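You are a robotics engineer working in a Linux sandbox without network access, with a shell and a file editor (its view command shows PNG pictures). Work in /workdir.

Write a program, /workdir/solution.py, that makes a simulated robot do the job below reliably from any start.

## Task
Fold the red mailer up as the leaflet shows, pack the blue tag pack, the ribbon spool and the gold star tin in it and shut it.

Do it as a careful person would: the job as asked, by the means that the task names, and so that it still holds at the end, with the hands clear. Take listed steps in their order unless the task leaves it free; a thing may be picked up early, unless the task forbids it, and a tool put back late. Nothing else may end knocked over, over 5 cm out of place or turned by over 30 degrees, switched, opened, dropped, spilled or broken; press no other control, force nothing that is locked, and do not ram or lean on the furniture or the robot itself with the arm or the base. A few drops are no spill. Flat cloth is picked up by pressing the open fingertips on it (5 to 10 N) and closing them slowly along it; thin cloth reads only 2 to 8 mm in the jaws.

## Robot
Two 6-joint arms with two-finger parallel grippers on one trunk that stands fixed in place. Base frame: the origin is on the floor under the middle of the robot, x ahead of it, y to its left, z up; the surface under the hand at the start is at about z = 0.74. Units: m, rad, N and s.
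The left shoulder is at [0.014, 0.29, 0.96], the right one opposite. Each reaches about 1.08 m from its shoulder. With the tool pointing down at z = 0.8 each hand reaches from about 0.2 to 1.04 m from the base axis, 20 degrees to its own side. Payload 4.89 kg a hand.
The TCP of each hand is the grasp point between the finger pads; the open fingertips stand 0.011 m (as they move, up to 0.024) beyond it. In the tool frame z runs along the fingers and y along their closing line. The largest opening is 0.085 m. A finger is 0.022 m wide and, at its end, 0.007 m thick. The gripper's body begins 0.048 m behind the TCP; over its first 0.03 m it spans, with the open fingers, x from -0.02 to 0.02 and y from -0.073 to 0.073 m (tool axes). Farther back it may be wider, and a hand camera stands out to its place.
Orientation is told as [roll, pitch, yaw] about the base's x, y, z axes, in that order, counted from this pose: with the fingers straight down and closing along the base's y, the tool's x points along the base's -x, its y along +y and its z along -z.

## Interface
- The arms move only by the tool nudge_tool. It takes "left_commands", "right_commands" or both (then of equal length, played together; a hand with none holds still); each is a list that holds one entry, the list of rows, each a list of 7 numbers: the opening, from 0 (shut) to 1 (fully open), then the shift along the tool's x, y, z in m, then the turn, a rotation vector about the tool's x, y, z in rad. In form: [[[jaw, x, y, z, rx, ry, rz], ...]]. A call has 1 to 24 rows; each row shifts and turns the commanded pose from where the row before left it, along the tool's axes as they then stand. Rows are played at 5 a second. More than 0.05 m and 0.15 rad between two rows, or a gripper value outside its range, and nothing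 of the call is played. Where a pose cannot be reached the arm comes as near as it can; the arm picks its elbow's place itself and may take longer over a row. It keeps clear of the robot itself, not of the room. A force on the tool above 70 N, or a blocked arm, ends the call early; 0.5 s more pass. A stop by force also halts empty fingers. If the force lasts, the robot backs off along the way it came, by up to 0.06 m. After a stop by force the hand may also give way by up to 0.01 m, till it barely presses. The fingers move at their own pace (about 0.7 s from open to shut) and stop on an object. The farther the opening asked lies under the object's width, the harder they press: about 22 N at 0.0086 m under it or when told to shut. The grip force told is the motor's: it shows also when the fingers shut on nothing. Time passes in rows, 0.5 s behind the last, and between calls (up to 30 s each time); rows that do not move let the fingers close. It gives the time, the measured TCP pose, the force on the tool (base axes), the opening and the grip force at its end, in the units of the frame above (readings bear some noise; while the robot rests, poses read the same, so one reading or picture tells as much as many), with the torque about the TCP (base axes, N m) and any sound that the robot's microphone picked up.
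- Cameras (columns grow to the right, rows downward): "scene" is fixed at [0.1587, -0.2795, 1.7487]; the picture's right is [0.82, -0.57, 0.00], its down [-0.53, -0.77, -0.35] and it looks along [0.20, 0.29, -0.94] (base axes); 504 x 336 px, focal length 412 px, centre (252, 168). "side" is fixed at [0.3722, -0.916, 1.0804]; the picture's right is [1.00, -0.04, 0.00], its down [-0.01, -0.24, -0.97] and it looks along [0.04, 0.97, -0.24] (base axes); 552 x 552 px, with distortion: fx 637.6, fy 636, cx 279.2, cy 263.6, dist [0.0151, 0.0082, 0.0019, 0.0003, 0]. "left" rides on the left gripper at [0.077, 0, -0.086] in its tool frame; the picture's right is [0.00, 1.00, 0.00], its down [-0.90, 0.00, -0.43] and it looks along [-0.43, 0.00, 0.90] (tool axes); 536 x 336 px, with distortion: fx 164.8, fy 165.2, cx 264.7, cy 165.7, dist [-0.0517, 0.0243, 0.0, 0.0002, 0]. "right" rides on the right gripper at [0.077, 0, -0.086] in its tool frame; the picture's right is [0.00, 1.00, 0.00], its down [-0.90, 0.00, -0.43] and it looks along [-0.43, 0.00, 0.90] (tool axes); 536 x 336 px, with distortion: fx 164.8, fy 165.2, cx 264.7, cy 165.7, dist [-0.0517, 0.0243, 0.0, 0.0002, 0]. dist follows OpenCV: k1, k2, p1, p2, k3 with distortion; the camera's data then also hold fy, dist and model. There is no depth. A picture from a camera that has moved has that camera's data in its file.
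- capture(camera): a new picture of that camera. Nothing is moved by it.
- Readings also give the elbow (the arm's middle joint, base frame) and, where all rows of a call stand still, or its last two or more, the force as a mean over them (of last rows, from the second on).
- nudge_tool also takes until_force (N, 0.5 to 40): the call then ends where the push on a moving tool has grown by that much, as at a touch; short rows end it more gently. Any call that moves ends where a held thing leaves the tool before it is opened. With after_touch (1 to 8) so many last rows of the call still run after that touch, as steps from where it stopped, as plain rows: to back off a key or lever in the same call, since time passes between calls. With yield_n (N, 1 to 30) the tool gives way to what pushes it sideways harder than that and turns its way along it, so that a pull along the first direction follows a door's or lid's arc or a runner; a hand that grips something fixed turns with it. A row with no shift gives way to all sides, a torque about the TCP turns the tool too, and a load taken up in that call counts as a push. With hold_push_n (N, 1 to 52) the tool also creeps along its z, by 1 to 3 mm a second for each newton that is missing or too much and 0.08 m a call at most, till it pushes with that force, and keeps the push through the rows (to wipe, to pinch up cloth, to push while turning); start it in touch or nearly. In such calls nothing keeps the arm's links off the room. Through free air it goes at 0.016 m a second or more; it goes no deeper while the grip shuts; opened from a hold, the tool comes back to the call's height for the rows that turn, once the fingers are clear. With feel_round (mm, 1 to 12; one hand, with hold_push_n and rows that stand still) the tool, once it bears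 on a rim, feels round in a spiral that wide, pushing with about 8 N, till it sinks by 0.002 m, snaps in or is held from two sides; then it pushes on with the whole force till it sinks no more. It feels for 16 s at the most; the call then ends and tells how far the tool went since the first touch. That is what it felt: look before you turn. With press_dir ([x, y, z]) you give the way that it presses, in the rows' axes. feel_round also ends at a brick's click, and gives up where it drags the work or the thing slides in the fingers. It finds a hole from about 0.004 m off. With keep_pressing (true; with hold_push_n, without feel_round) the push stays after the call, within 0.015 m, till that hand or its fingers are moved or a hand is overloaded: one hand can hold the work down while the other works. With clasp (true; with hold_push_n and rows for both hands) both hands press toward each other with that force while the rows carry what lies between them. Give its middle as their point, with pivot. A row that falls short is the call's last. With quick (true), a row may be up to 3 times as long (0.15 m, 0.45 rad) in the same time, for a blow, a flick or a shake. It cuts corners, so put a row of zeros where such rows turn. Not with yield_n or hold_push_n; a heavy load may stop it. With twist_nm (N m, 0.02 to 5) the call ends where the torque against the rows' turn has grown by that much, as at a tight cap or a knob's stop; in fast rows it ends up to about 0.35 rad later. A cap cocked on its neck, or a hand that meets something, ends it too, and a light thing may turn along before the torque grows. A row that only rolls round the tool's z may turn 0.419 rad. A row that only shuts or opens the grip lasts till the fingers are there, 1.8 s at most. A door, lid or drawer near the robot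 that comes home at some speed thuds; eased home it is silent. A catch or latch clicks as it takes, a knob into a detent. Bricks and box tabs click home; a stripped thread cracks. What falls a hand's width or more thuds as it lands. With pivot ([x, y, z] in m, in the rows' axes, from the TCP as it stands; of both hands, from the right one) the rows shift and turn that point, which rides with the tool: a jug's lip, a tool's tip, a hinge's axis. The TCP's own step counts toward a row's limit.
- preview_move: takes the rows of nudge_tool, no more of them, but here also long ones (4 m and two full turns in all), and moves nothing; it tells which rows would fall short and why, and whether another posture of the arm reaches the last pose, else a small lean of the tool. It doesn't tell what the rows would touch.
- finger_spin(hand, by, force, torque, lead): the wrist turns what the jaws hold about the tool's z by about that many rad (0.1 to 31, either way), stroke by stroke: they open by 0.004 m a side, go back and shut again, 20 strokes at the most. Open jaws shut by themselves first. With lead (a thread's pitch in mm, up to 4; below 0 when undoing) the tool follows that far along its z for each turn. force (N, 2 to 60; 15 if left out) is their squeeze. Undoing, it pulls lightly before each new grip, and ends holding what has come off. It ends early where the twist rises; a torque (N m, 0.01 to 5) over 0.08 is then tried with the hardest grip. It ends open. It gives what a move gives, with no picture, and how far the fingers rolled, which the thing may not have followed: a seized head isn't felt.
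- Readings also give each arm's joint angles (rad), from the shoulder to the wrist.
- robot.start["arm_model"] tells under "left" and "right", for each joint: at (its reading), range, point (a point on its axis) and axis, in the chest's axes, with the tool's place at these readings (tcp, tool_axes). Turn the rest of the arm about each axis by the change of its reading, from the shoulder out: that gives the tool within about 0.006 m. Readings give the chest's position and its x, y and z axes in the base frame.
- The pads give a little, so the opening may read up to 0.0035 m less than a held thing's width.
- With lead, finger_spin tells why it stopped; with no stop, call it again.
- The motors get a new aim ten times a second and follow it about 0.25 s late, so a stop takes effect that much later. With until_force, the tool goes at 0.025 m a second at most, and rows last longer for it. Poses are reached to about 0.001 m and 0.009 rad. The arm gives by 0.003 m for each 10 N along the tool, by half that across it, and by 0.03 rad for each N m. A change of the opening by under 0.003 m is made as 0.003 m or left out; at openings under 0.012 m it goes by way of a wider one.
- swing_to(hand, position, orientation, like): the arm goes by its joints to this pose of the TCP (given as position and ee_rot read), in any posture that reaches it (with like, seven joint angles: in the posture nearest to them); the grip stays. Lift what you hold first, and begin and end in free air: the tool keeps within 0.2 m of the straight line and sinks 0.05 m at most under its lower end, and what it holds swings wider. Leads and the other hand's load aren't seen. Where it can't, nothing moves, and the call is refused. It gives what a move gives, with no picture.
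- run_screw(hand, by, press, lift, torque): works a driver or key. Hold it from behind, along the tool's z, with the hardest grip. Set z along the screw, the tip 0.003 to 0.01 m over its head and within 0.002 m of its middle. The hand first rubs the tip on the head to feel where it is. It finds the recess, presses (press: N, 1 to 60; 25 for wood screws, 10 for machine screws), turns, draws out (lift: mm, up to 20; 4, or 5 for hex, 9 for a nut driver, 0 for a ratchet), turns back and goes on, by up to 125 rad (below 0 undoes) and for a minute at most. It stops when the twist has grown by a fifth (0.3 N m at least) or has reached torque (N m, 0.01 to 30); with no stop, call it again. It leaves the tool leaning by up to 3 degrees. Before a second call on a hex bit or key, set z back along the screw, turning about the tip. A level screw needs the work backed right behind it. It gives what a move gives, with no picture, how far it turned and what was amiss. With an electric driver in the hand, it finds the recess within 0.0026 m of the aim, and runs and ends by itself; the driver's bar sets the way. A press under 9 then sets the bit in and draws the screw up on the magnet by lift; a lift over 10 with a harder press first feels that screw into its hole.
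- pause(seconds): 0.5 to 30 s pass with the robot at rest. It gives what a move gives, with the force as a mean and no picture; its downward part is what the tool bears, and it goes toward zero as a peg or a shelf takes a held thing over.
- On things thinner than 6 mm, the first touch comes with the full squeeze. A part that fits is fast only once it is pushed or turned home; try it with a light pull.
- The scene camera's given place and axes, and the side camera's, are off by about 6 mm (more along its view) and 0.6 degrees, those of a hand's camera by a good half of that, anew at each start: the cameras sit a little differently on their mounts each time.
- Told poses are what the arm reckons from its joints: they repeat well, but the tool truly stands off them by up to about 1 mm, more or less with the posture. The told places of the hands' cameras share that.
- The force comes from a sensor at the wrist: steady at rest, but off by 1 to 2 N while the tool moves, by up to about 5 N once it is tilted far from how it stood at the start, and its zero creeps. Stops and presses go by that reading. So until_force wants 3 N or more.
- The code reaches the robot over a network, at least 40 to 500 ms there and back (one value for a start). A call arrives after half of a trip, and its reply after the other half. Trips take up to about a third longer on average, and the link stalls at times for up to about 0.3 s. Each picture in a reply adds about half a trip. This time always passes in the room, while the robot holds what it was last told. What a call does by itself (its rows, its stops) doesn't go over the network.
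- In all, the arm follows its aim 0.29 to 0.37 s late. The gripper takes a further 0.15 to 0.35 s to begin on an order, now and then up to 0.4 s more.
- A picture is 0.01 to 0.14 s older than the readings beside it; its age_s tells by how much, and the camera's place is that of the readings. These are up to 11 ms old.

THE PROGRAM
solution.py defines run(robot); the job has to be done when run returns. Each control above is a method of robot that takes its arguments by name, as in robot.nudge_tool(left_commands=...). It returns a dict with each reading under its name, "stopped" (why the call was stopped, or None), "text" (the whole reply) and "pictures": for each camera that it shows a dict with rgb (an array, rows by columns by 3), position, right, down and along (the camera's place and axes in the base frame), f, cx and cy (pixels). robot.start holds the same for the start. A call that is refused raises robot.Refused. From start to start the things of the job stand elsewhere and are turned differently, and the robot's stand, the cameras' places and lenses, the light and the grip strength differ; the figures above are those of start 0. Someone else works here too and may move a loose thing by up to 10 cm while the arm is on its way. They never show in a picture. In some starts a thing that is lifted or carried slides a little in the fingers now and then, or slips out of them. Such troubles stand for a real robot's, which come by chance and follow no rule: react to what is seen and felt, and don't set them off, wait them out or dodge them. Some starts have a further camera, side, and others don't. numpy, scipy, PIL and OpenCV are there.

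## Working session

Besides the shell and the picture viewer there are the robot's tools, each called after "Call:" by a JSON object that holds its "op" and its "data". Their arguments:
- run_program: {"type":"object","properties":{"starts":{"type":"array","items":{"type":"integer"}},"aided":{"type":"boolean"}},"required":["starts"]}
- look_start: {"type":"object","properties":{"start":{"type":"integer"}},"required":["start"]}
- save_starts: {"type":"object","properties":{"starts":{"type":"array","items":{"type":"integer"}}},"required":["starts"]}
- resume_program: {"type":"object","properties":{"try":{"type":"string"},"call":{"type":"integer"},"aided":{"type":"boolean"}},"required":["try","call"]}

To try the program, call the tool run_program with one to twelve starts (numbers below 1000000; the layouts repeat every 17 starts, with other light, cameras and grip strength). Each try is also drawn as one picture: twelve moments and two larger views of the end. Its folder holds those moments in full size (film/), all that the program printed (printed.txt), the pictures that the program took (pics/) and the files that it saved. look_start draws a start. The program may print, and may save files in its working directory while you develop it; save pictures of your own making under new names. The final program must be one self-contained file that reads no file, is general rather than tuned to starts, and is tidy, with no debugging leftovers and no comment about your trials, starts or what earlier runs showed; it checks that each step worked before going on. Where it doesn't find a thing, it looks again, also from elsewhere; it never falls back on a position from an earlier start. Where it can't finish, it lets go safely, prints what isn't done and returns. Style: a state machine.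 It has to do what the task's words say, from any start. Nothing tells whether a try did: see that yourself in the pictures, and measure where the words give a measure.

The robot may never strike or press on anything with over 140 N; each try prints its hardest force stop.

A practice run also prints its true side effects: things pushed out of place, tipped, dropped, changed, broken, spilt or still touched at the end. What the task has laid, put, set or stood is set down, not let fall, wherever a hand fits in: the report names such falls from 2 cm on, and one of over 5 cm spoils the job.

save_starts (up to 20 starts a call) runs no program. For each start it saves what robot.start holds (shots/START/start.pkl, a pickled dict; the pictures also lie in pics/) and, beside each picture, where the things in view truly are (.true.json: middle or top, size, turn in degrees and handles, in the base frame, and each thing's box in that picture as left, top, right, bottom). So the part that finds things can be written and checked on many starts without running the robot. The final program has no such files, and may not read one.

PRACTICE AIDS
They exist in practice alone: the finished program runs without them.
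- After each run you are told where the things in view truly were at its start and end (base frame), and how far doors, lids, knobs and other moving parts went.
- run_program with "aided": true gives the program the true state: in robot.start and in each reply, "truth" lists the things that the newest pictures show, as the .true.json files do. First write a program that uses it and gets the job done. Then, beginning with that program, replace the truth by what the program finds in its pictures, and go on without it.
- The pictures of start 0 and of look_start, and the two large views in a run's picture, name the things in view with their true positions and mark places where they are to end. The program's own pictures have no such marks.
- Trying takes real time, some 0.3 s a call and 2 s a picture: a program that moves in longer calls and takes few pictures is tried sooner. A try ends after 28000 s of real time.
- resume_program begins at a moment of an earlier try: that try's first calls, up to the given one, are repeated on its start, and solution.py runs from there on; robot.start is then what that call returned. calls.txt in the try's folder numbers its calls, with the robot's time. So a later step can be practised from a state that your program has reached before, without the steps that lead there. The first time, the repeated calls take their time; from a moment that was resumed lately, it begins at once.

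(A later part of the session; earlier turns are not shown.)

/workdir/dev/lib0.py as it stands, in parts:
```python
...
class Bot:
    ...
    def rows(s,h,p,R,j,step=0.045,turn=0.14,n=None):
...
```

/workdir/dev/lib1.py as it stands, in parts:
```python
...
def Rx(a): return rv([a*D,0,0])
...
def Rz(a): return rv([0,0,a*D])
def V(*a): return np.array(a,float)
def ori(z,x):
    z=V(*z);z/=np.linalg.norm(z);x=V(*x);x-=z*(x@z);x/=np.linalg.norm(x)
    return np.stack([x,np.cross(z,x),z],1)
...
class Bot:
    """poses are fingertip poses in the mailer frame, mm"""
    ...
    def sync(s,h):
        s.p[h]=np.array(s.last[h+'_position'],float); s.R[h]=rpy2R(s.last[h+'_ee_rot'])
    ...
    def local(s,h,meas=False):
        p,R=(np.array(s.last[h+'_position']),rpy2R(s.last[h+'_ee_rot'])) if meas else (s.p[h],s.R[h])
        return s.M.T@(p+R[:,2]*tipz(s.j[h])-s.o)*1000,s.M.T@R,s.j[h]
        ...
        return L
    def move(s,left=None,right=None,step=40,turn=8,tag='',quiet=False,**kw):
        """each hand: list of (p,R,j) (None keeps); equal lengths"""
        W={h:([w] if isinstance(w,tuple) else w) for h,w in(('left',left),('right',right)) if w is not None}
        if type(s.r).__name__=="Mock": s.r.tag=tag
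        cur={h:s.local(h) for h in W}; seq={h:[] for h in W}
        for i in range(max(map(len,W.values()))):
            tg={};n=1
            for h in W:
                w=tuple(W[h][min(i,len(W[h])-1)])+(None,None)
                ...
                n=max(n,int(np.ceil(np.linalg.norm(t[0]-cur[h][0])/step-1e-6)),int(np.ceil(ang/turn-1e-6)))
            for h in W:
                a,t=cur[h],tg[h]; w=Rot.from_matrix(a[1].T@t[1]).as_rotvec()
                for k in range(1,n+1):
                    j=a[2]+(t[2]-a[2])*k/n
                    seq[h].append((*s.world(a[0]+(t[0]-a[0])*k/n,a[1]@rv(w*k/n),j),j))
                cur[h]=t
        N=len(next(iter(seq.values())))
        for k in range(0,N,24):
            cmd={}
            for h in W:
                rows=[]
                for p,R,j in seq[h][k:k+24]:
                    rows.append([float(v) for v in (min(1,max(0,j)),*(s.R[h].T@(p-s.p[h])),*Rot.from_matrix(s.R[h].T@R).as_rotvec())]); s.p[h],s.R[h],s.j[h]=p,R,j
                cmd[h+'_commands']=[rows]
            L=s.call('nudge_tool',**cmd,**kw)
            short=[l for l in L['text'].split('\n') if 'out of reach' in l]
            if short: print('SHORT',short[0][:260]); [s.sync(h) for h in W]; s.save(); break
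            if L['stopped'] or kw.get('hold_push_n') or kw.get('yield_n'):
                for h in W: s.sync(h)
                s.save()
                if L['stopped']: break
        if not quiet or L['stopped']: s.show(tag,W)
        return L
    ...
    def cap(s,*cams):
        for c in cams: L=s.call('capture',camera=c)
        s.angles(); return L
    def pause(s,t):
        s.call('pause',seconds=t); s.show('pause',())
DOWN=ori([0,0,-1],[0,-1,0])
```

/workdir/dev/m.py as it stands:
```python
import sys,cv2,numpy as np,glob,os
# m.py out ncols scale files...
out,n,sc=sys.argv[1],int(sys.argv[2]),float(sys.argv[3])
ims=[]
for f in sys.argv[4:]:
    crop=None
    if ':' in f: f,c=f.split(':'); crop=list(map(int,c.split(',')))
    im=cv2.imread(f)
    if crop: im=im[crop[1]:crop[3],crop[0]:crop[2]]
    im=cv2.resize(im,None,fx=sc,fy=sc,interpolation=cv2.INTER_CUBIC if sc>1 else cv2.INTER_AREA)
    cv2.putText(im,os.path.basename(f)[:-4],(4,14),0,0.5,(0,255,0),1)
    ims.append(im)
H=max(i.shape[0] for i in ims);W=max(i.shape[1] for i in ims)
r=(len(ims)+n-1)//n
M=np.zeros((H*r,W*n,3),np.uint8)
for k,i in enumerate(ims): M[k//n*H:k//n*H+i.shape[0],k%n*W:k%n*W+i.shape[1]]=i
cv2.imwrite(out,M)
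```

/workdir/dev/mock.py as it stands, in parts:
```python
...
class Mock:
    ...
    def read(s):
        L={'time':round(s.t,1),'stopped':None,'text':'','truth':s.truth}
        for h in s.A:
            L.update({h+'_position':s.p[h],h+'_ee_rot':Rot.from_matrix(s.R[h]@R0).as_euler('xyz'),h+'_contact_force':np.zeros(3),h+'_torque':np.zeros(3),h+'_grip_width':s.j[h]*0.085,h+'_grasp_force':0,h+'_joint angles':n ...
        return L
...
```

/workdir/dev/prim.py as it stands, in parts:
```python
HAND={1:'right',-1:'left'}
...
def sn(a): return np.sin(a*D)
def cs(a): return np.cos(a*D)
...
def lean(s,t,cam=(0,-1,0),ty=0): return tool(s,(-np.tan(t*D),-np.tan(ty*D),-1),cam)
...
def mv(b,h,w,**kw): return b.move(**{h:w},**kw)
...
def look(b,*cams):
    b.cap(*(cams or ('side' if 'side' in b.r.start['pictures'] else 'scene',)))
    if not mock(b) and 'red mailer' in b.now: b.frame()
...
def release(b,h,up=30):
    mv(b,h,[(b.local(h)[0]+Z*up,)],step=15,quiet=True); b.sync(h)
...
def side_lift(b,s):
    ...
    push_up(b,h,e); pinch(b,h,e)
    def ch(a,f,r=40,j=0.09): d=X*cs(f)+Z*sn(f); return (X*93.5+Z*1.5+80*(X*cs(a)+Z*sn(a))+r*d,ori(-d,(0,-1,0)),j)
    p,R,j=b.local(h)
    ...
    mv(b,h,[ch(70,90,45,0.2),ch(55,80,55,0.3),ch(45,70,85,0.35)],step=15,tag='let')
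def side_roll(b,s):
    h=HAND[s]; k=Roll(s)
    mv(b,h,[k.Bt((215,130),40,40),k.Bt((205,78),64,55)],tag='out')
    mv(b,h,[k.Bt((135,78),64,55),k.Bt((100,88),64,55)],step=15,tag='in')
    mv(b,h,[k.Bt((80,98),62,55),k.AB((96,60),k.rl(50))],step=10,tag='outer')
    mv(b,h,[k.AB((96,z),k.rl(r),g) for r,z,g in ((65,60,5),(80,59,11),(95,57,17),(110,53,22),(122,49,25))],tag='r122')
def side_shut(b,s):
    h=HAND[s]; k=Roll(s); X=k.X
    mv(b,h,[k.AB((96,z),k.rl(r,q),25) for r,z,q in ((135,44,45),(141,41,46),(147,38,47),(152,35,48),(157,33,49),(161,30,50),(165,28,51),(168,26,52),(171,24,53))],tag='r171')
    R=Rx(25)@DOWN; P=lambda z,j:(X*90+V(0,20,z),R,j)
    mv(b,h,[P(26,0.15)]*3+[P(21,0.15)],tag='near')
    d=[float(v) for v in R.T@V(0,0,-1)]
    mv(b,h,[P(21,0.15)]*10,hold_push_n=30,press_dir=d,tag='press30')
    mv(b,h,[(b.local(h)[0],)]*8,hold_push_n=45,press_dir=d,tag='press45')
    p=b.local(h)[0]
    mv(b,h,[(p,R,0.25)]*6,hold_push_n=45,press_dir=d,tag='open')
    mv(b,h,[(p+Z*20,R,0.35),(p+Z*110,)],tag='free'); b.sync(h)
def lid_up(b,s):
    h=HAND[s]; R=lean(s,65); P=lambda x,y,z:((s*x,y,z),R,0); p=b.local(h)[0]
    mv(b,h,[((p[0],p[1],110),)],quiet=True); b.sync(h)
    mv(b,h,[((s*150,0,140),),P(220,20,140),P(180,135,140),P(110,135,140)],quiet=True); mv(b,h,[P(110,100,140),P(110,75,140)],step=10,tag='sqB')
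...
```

```bash
cd /workdir && head -12 runs/031_start9/printed.txt | cut -c1-200; python3 dev/m.py tmp/a.png 2 2.5 $(ls runs/031_start9/pics/*side.png | tail -2 | sed 's/$/:190,130,440,380/')
```

```text
#122  t=262.7 |l -91.0,20.1,105.4 e0.0,-0.9,-19.5 F-0.7,0.5,-1.1 w30.1  >> F=88 B=91 lid=2 Rw=2 Lw=-1 RBe=84 LBe=90 LFe=90 Lo=90 Lt=87 Li=92 @-2,13,1 y-93
>> F=88 B=91 lid=2 tuck=12 Lw=-1 LBe=90 LFe=90 Lo=90 Lt=87 Li=92 @-2,13,1 y-93
#127 hold t=271.2 |l -45.5,-3.7,4.5 e0.0,0.0,0.0 F-0.6,-6.7,29.1  >> F=88 B=91 Lw=-1 LBe=90 RFe=91 LFe=90 Lo=90 Lt=87 Li=92 @2,4,1 y-95
#130 table t=276.8 |r 237.0,-0.3,3.1 e0.0,0.0,0.0 F0.1,-0.8,2.7 w25.9 TOUCH >> F=88 B=91 LBe=90 LFe=90 Lo=90 Lt=87 Li=92 @2,4,1 y-95
#131 edge t=278.1 |r 235.6,-0.2,2.8 e0.0,0.0,0.0 F-1.1,-1.2,2.3 w25.6 TOUCH >> 
#132 inner L74.5 t=282.4 |r 199.5,1.9,62.6 e3.6,1.9,4.4 F8.7,0.8,9.8 w26.9  >> F=88 B=91 Rw=2 LBe=90 LFe=90 Rt=8 Ri=49 Lo=90 Lt=87 Li=92 @2,4,1 y-95
#134 up t=286.9 |r 164.1,0.4,52.0 e1.6,0.4,0.2 F1.8,-0.1,0.6 w42.9  >> F=88 B=91 RBe=84 LBe=90 LFe=90 Ro=9 Rt=13 Ri=54 Lo=90 Lt=87 Li=92 @2,4,1 y-95
#135 pinch t=289.2 |r 179.5,1.0,48.6 e-2.4,1.0,0.3 F-7.6,1.4,0.2 w3.2  >> F=88 B=91 RBe=84 LBe=90 LFe=90 Ro=10 Rt=12 Ri=56 Lo=90 Lt=87 Li=92 @2,5,1 y-95
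#136 outer t=293.6 |r 96.1,3.4,126.7 e2.6,3.4,5.8 F12.9,2.6,7.7 w9.6  >> F=88 B=90 Rw=2 LBe=90 LFe=90 Ro=63 Rt=8 Ri=46 Lo=90 Lt=87 Li=92 @1,6,5 y-94 tilt2
#137 let t=295.7 |r 180.3,0.6,138.8 e1.1,0.6,0.9 F-1.2,-0.3,-0.2 w28.5  >> F=88 B=90 lid=1 Rw=2 LBe=90 LFe=90 Rt=1 Ri=28 Lo=90 Lt=87 Li=92 @1,6,1 y-94
#138 out t=297.4 |r 224.2,-0.2,53.1 e0.8,-0.2,1.4 F-2.6,0.2,0.5 w64.0  >> F=88 B=90 lid=1 LBe=90 LFe=90 Ro=28 Rt=1 Ri=28 Lo=90 Lt=87 Li=92 @1,6,1 y-95
#139 in t=299.6 |r 119.3,0.5,62.1 e0.9,0.5,0.3 F-1.0,-0.4,0.4 w64.0  >> F=88 RBe=89 LBe=90 RFe=91 LFe=90 Ro=83 Rt=3 Ri=32 Lo=90 Lt=87 Li=92 @1,6,1 y-95
```

View /workdir/tmp/a.png

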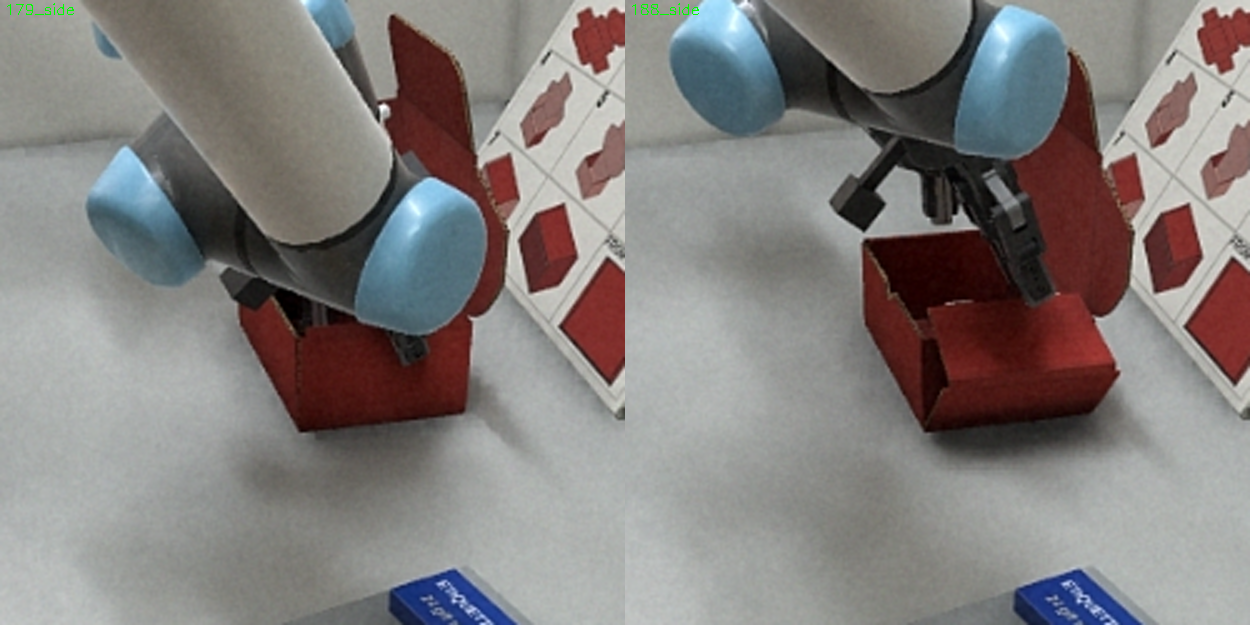

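```bash
cd /workdir
python3 - <<'E'
s=open('dev/lib1.py').read()
s=s.replace("def move(s,left=None,right=None,step=40,turn=8,tag='',quiet=False,**kw):","def move(s,left=None,right=None,step=40,turn=8,tag='',quiet=False,go=True,**kw):")
s=s.replace("        for k in range(0,N,24):\n            cmd={}","        k=-24\n        while k+24<N:\n            k+=24; cmd={}")
s=s.replace("                if L['stopped']: break\n","                if L['stopped'] and go and 'held thing left' in L['stopped']:\n                    row=int(L['stopped'].split('row ')[1].split()[0]); print('(left@%d)'%row,end=''); k+=max(1,row-1)-24; L['stopped']=None\n                elif L['stopped']: break\n")
open('dev/lib1.py','w').write(s)
s=open('dev/prim.py').read()
a=s.index("    def ch(a,f,r=40"); c=s.index("def side_roll")
s=s[:a]+'''    def ch(a,f,r=32,j=0): d=X*cs(f)+Z*sn(f); return (X*93.5+Z*1.5+79.5*(X*cs(a)+Z*sn(a))+r*d,ori(-d,(0,-1,0)),j)
    mv(b,h,[ch(a,80+a/8) for a in list(range(16,87,7))+[86,86]],tag='outer')
    mv(b,h,[ch(86,90,32,0.25)]*2+[ch(70,85,45,0.3),ch(55,80,60,0.3),ch(45,70,85,0.35)],step=15,tag='let')
'''+s[c:]
a=s.index("    mv(b,h,[P(26,0.15)]*3"); c=s.index("def lid_up")
s=s[:a]+'''    mv(b,h,[P(26,0.12),P(26,0),P(26,0),P(26,0),P(26,0)],tag='squeeze')
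    side_click(b,s)
def side_click(b,s):
    h=HAND[s]; R=Rx(25)@DOWN; d=[float(v) for v in R.T@V(0,0,-1)]
    mv(b,h,[(b.local(h)[0],R,0)]*12,hold_push_n=45,press_dir=d,tag='press45')
    mv(b,h,[(b.local(h)[0],R,0.2)]*8,hold_push_n=45,press_dir=d,tag='open')
    p=b.local(h,True)[0]
    mv(b,h,[(p+Z*15,R,0.35)],quiet=True); b.sync(h); mv(b,h,[(p+Z*110,)],tag='free')
'''+s[c:]
open('dev/prim.py','w').write(s)
E
cat > dev/e14.py <<'E'
def run(robot):
    b=Bot(robot,(31,135)); s=1; h='right'; X=V(s,0,0)
    def ch(a,f,r=32,j=0): d=X*cs(f)+Z*sn(f); return (X*93.5+Z*1.5+79.5*(X*cs(a)+Z*sn(a))+r*d,ori(-d,(0,-1,0)),j)
    mv(b,h,[ch(a,80+a/8) for a in list(range(16,87,7))+[86,86]],tag='outer')
    mv(b,h,[ch(86,90,32,0.25)]*2+[ch(70,85,45,0.3),ch(55,80,60,0.3),ch(45,70,85,0.35)],step=15,tag='let')
    side_roll(b,1); side_shut(b,1); release(b,'left',110); look(b,'side','scene')
E
cat dev/lib1.py dev/prim.py dev/e14.py > solution.py
```

```text
(no output)
```

Call:
{"op": "resume_program", "data": {"try": "031_start9", "call": 135, "aided": true}}

```text
start 9: the program ran to its end; ended at 320 s after 15 calls; force stops 0; side effects: none; picture: runs/032_start9/film.png
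truly, at the start (base frame, m): red mailer middle [0.441, 0.099, 0.741], turned -81.0 degrees; blue tag pack middle [0.577, -0.21, 0.756], turned -80.0 degrees; red mailer inside top [0.445, 0.1, 0.743], turned -81.0 degrees; ribbon spool middle [0.399, -0.24, 0.756], turned -80.0 degrees; gold star tin middle [0.488, -0.225, 0.756], turned -80.0 degrees; red mailer back wall middle [0.538, 0.115, 0.741], turned to -0.0 degrees (shut 90.0, open 0.0); red mailer left back ear middle [0.518, 0.231, 0.741], turned to 0.0 degrees (shut 90.0, open 0.0); red mailer lid middle [0.633, 0.131, 0.741], turned to -0.0 degrees (shut 90.0, open 0.0); red mailer left lid wing middle [0.616, 0.239, 0.741], turned to 0.0 degrees (shut 90.0, open 0.0); red mailer left outer wall middle [0.42, 0.227, 0.741], turned to 0.0 degrees (shut 90.0, open 0.0); red mailer right back ear middle [0.556, -0.001, 0.741], turned to 0.0 degrees (shut 90.0, open 0.0); red mailer right lid wing middle [0.651, 0.023, 0.741], turned to 0.0 degrees (shut 90.0, open 0.0); red mailer left wall top middle [0.414, 0.267, 0.741], turned to 0.0 degrees (shut 90.0, open 0.0); goods board middle [0.488, -0.225, 0.744], turned -80.0 degrees; red mailer tuck flap middle [0.725, 0.146, 0.741], turned to -0.0 degrees (shut 90.0, open 0.0); red mailer right outer wall middle [0.463, -0.029, 0.741], turned to 0.0 degrees (shut 90.0, open 0.0)
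truly, at the end (base frame, m): red mailer middle [0.642, 0.134, 0.741], turned -95.0 degrees; blue tag pack middle [0.577, -0.21, 0.756], turned -80.0 degrees; red mailer inside top [0.646, 0.133, 0.743], turned -95.0 degrees; ribbon spool middle [0.399, -0.24, 0.756], turned -80.0 degrees; gold star tin middle [0.488, -0.225, 0.756], turned -80.0 degrees; red mailer right lid wing middle [0.693, 0.02, 0.875], turned to 1.5 degrees (shut 90.0, open 0.0); red mailer right wall top middle [0.634, 0.044, 0.814], turned to 93.0 degrees (shut 90.0, open 0.0); red mailer left wall top middle [0.649, 0.223, 0.815], turned to 87.3 degrees (shut 90.0, open 0.0); red mailer lid middle [0.703, 0.129, 0.874], turned to 0.4 degrees (shut 90.0, open 0.0); red mailer left lid wing middle [0.712, 0.238, 0.875], turned to -1.4 degrees (shut 90.0, open 0.0); red mailer left inner wall middle [0.649, 0.22, 0.779], turned to 92.2 degrees (shut 90.0, open 0.0); red mailer left outer wall middle [0.649, 0.227, 0.778], turned to 89.6 degrees (shut 90.0, open 0.0); red mailer right inner wall middle [0.635, 0.047, 0.778], turned to 86.4 degrees (shut 90.0, open 0.0); red mailer right outer wall middle [0.634, 0.04, 0.778], turned to 89.6 degrees (shut 90.0, open 0.0); red mailer left front ear middle [0.615, 0.226, 0.777], turned to 89.5 degrees (shut 90.0, open 0.0); red mailer right back ear middle [0.668, 0.041, 0.777], turned to 89.6 degrees (shut 90.0, open 0.0)
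truly, parts that move: red mailer back wall turns from 90 (shut) to 0 (open) degrees: -0 at the start, -0 to 91 on the way, 89.9 at the end; red mailer left back ear turns from 90 (shut) to 0 (open) degrees: 0 at the start, 0 to 0 on the way, 0 at the end; red mailer lid turns from 90 (shut) to 0 (open) degrees: -0 at the start, -0 to 4.5 on the way, 0.4 at the end; red mailer left lid wing turns from 90 (shut) to 0 (open) degrees: 0 at the start, -1.4 to 0 on the way, -1.4 at the end; red mailer left outer wall turns from 90 (shut) to 0 (open) degrees: 0 at the start, 0 to 90.4 on the way, 89.6 at the end; red mailer right back ear turns from 90 (shut) to 0 (open) degrees: 0 at the start, 0 to 90.1 on the way, 89.6 at the end; red mailer right lid wing turns from 90 (shut) to 0 (open) degrees: 0 at the start, 0 to 4.4 on the way, 1.5 at the end; red mailer left wall top turns from 90 (shut) to 0 (open) degrees: 0 at the start, 0 to 87.8 on the way, 87.3 at the end
#136 outer t=292.4 |r 101.3,2.8,113.7 e2.6,2.8,0.9 F2.8,3.9,-2.9 w3.2  >> F=88 B=90 Rw=2 RBe=89 LFe=90 Ro=85 Rt=-4 Ri=9 Lo=90 Lt=87 Li=92 @2,4,1 y-95
#137 let t=295.7 |r 179.5,0.6,138.2 e0.8,0.6,0.6 F-0.8,-0.0,-0.2 w30.1  >> F=88 B=90 Rw=2 Lw=-1 LFe=90 Rt=1 Ri=26 Lo=90 Lt=87 Li=92 @2,4,1 y-95
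#138 out t=297.4 |r 224.6,0.2,52.7 e1.3,0.2,0.9 F-2.5,0.4,0.5 w64.0  >> F=88 B=90 Lw=-1 LFe=90 Ro=41 Rt=1 Ri=26 Lo=90 Lt=87 Li=92 @2,4,1 y-95
#139 in t=299.6 |r 119.0,0.6,62.1 e0.6,0.6,0.4 F-1.1,-0.1,0.2 w64.0  >> F=88 Rw=2 RBe=89 RFe=91 LFe=90 Ro=86 Rt=1 Ri=26 Lo=90 Lt=87 Li=92 @2,4,1 y-95
#140 outer t=301.6 |r 79.9,0.8,86.0 e1.1,0.8,1.1 F-1.5,-0.1,1.1 w61.1  >> F=88 Rw=2 RBe=90 RFe=91 LFe=90 Ro=90 Rt=7 Ri=40 Lo=90 Lt=87 Li=92 @2,4,1 y-95
#141 r122 t=303.9 |r 76.9,20.9,60.7 e1.2,0.9,1.3 F-1.3,0.2,3.2 w42.9  >> F=88 Rw=2 RBe=90 RFe=91 LFe=90 Ro=90 Rt=12 Ri=106 Lo=90 Lt=87 Li=92 @2,5,1 y-95
#142 r171 t=306.4 |r 87.3,20.9,34.1 e0.3,0.9,4.0 F-1.6,0.9,8.1 w18.9  >> F=88 B=90 RBe=90 RFe=90 LFe=90 Ro=90 Rt=38 Ri=129 Lo=90 Lt=87 Li=92 @2,5,1 y-95
#143 squeeze t=309.2 |r 92.1,20.7,29.8 e2.1,0.7,3.8 F2.5,-2.5,7.8 w9.3  >> F=88 B=90 RBe=90 RFe=90 LFe=90 Ro=90 Rt=58 Ri=121 Lo=90 Lt=87 Li=92 @2,5,1 y-95
#144 press45 t=312.3 |r 91.9,20.9,29.5 e0.0,0.0,0.0 F11.9,-8.5,45.7 w9.3  >> F=88 B=90 RBe=90 RFe=90 LFe=90 Ro=90 Rt=61 Ri=119 Lo=90 Lt=87 Li=92 @2,5,1 y-95
#145 open t=314.6 |r 88.4,17.4,12.9 e0.0,0.0,0.0 F3.5,-14.4,45.9 w17.3  heard: click, click >> F=88 B=90 RBe=90 RFe=90 LFe=90 Ro=90 Rt=94 Ri=86 Lo=90 Lt=87 Li=92 @2,5,1 y-95
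#147 free t=317.3 |r 90.1,17.5,113.9 e1.7,0.1,-8.9 F0.1,-0.5,0.1 w30.1  >> F=88 B=90 Rw=2 RBe=90 LFe=90 Ro=90 Rt=93 Ri=86 Lo=90 Lt=87 Li=92 @2,5,1 y-95
>> Rw=2 Lw=-1 RBe=90 LFe=90 Ro=90 Rt=93 Ri=86 Lo=90 Lt=87 Li=92 @1,5,1 y-95
```

```bash
cd /workdir
python3 - <<'E'
s=open('dev/prim.py').read()
s=s.replace("""    mv(b,h,[P(26,0.12),P(26,0),P(26,0),P(26,0),P(26,0)],tag='squeeze')
""","""    mv(b,h,[P(26,0.16)]*3+[P(20,0.16)],tag='near')
    mv(b,h,[P(20,0.16)]*6,hold_push_n=15,press_dir=[float(v) for v in R.T@V(0,0,-1)],tag='palm')
    mv(b,h,[(b.local(h)[0],R,0)]*5,tag='squeeze')
""").replace("R,0)]*12,hold_push_n=45","R,0)]*6,hold_push_n=45")
s+='''def astride(b,s,F=25):
    h=HAND[s]; R=Rx(27)@DOWN; P=lambda t,j:(V(s*90,-3,21)-R[:,2]*t,R,j); p=b.local(h)[0]
    mv(b,h,[((p[0],min(p[1],-50),max(p[2],120)),),P(110,0.35),P(4,0.35)],quiet=True)
    d=[float(v) for v in R.T@V(0,0,-1)]
    mv(b,h,[P(4,0.35)]*6,hold_push_n=10,press_dir=d,quiet=True)
    mv(b,h,[(b.local(h)[0],R,0)]*6,quiet=True)
    mv(b,h,[(b.local(h)[0],R,0)]*4,hold_push_n=F,press_dir=d,keep_pressing=True,tag='astride')
def leave(b,s):
    h=HAND[s]; p,R,j=b.local(h,True)
    mv(b,h,[(b.local(h)[0],R,0.35)]*4+[(p-R[:,2]*25,)],quiet=True); b.sync(h); mv(b,h,[(p-R[:,2]*110,)],quiet=True)
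def wing(b,s,top=155):
    h=HAND[s]; R=lean(s,58); X=V(s,0,0); inn=V(0,-1,0)
    def pt(t,gap=0):
        n=X*sn(t)-inn*cs(t); r=np.interp(t,[0,60,150],[50,48,42])
        return (V(s*82,61.5,np.interp(t,[0,90],[120,130]))+r*(X*cs(t)+inn*sn(t))+n*(1.5+11*abs(n[1])+3*abs(n[0])+gap),R,0)
    mv(b,h,[((s*200,-30,140),R,0),((s*200,90,130),),pt(0,14)],quiet=True)
    mv(b,h,[pt(t) for t in (0,8,16,24,32)],tag='w32'); mv(b,h,[pt(t) for t in (45,60,75,90)],tag='w90')
    mv(b,h,[pt(t) for t in (105,120,135,145,top)],tag='wing'); b.cap('side'); b.pause(4)
    mv(b,h,[pt(t) for t in (135,115,95,75)]+[(pt(75)[0]+V(s*65,-30,15),)],tag='free')
'''
open('dev/prim.py','w').write(s)
E
cat > dev/e17.py <<'E'
def run(robot):
    if type(robot).__name__=='Mock':
        b=Bot(robot); b.o=V(0.63,0.13,0.74); b.M=Rz(-92); b.move(left=((-60,0,120),DOWN,0),right=((120,0,120),DOWN,0))
    else: b=Bot(robot,(32,150))
    mv(b,'right',((200,-30,140),),quiet=True)
    astride(b,-1); wing(b,1); leave(b,-1); mv(b,'left',((-200,-60,140),),quiet=True); look(b)
    astride(b,1); wing(b,-1); b.cap('side')
E
cat dev/lib1.py dev/prim.py dev/e17.py > solution.py; python3 dev/mock.py 9; tail -3 runs/032_start9/calls.txt
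```

```text
9 calls 29 t 53  
148 319.5 s nudge_tool
149 319.6 s capture
150 319.7 s capture
```

```bash
cd /workdir; cat dev/lib1.py
```

```text
import numpy as np, cv2, json, pickle, os, time
from scipy.spatial.transform import Rotation as Rot
np.set_printoptions(precision=4,suppress=True,linewidth=200)
R0=np.diag([-1.,1.,-1.])
D=np.pi/180
def rpy2R(rpy): return Rot.from_euler('xyz',rpy).as_matrix()@R0
def R2rpy(R): return Rot.from_matrix(R@R0).as_euler('xyz')
def rv(v): return Rot.from_rotvec(v).as_matrix()
def Rx(a): return rv([a*D,0,0])
def Ry(a): return rv([0,a*D,0])
def Rz(a): return rv([0,0,a*D])
def V(*a): return np.array(a,float)
def ori(z,x):
    z=V(*z);z/=np.linalg.norm(z);x=V(*x);x-=z*(x@z);x/=np.linalg.norm(x)
    return np.stack([x,np.cross(z,x),z],1)
def tipz(j):
    y=0.037-0.0427*(1-j)
    return 0.011+np.sqrt(0.0575**2-y*y)-0.044
SHORT={'front wall':'F','back wall':'B','lid':'lid','tuck flap':'tuck','right lid wing':'Rw','left lid wing':'Lw','right back ear':'RBe','left back ear':'LBe','right front ear':'RFe','left front ear':'LFe','right outer wall':'Ro','right wall top':'Rt','right inner wall':'Ri','left outer wall':'Lo','left wall top':'Lt','left inner wall':'Li'}
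class Bot:
    """poses are fingertip poses in the mailer frame, mm"""
    def __init__(s,robot,resume=None):
        s.r=robot; s.last=robot.start; s.p={};s.R={};s.j={}; s.n=0
        for h in('left','right'): s.sync(h); s.j[h]=min(1,s.last[h+'_grip_width']/0.085)
        s.truth={}; s.states={}; s.x={}
        if resume:
            import glob
            s.states={k:v for k,v in pickle.load(open(glob.glob(f'/workdir/runs/{resume[0]:03d}_*')[0]+'/states.pkl','rb')).items() if k<=resume[1]}
            s.__dict__.update(pickle.loads(s.states[resume[1]])); s.note()
        else: s.note(); s.frame()
    def save(s):
        s.states[s.n]=pickle.dumps({k:getattr(s,k) for k in ('p','R','j','n','o','M','truth','x')}); pickle.dump(s.states,open('states.pkl','wb'))
    def note(s):
        s.now={t['name']:t for t in s.last.get('truth',[])}; s.truth.update(s.now)
    def frame(s,m=None):
        m=m or s.truth['red mailer']; s.o=V(m['centre'][0],m['centre'][1],0.74); s.M=Rz(m['yaw'])
    def sync(s,h):
        s.p[h]=np.array(s.last[h+'_position'],float); s.R[h]=rpy2R(s.last[h+'_ee_rot'])
    def world(s,p,R,j):
        R=s.M@R; return s.o+s.M@V(*p)/1000-R[:,2]*tipz(j),R
    def local(s,h,meas=False):
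        p,R=(np.array(s.last[h+'_position']),rpy2R(s.last[h+'_ee_rot'])) if meas else (s.p[h],s.R[h])
        return s.M.T@(p+R[:,2]*tipz(s.j[h])-s.o)*1000,s.M.T@R,s.j[h]
    def call(s,name,**kw):
        s.n+=1; L=getattr(s.r,name)(**kw)
        if 'time' in L: s.last=L
        if 'truth' in L: s.last['truth']=L['truth']; s.note()
        s.save()
        return L
    def move(s,left=None,right=None,step=40,turn=8,tag='',quiet=False,go=True,**kw):
        """each hand: list of (p,R,j) (None keeps); equal lengths"""
        W={h:([w] if isinstance(w,tuple) else w) for h,w in(('left',left),('right',right)) if w is not None}
        if type(s.r).__name__=="Mock": s.r.tag=tag
        cur={h:s.local(h) for h in W}; seq={h:[] for h in W}
        for i in range(max(map(len,W.values()))):
            tg={};n=1
            for h in W:
                w=tuple(W[h][min(i,len(W[h])-1)])+(None,None)
                t=[cur[h][k] if w[k] is None else w[k] for k in range(3)]; t[0]=V(*t[0]); tg[h]=t
                ang=np.linalg.norm(Rot.from_matrix(cur[h][1].T@t[1]).as_rotvec())/D
                n=max(n,int(np.ceil(np.linalg.norm(t[0]-cur[h][0])/step-1e-6)),int(np.ceil(ang/turn-1e-6)))
            for h in W:
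                a,t=cur[h],tg[h]; w=Rot.from_matrix(a[1].T@t[1]).as_rotvec()
                for k in range(1,n+1):
                    j=a[2]+(t[2]-a[2])*k/n
                    seq[h].append((*s.world(a[0]+(t[0]-a[0])*k/n,a[1]@rv(w*k/n),j),j))
                cur[h]=t
        N=len(next(iter(seq.values())))
        k=-24
        while k+24<N:
            k+=24; cmd={}
            for h in W:
                rows=[]
                for p,R,j in seq[h][k:k+24]:
                    rows.append([float(v) for v in (min(1,max(0,j)),*(s.R[h].T@(p-s.p[h])),*Rot.from_matrix(s.R[h].T@R).as_rotvec())]); s.p[h],s.R[h],s.j[h]=p,R,j
                cmd[h+'_commands']=[rows]
            L=s.call('nudge_tool',**cmd,**kw)
            short=[l for l in L['text'].split('\n') if 'out of reach' in l]
            if short: print('SHORT',short[0][:260]); [s.sync(h) for h in W]; s.save(); break
            if L['stopped'] or kw.get('hold_push_n') or kw.get('yield_n'):
                for h in W: s.sync(h)
                s.save()
                if L['stopped'] and go and 'held thing left' in L['stopped']:
                    row=int(L['stopped'].split('row ')[1].split()[0]); print('(left@%d)'%row,end=''); k+=max(1,row-1)-24; L['stopped']=None
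                elif L['stopped']: break
        if not quiet or L['stopped']: s.show(tag,W)
        return L
    def show(s,tag='',hands=('left','right')):
        L=s.last; t=f"#{s.n} {tag} t={L['time']}"
        for h in hands:
            m=s.local(h,True)[0]
            f=lambda v:','.join(f'{a:.1f}' for a in v)
            t+=f" |{h[0]} {f(m)} e{f(m-s.local(h)[0])} F{f(s.M.T@L[h+'_contact_force'])}"+(f" w{L[h+'_grip_width']*1000:.1f}" if L[h+'_grip_width']>0.0004 else '')
        print(t, ('TOUCH' if 'as much as was asked' in (L['stopped'] or '') else L['stopped'] or ''), *[l for l in L['text'].split('\n') if 'sound' in l or 'hear' in l], end=' ')
        s.angles()
    def angles(s):
        t=' '.join(f"{v}={s.now['red mailer '+k]['now']:.0f}" for k,v in SHORT.items() if 'red mailer '+k in s.now and abs(s.now['red mailer '+k]['now'])>0.5)
        if 'red mailer' in s.now:
            m=s.now['red mailer']; t+=" @%d,%d,%d"%tuple(np.round(s.M.T@(V(*m['centre'])-s.o)*1000))+f" y{m['yaw']:.0f}"+(f" tilt{m['tilt']}" if m['tilt'] else '')
        print('>>',t if t!=getattr(s,'prev',None) else '')
        s.prev=t
    def cap(s,*cams):
        for c in cams: L=s.call('capture',camera=c)
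        s.angles(); return L
    def pause(s,t):
        s.call('pause',seconds=t); s.show('pause',())
DOWN=ori([0,0,-1],[0,-1,0])
```

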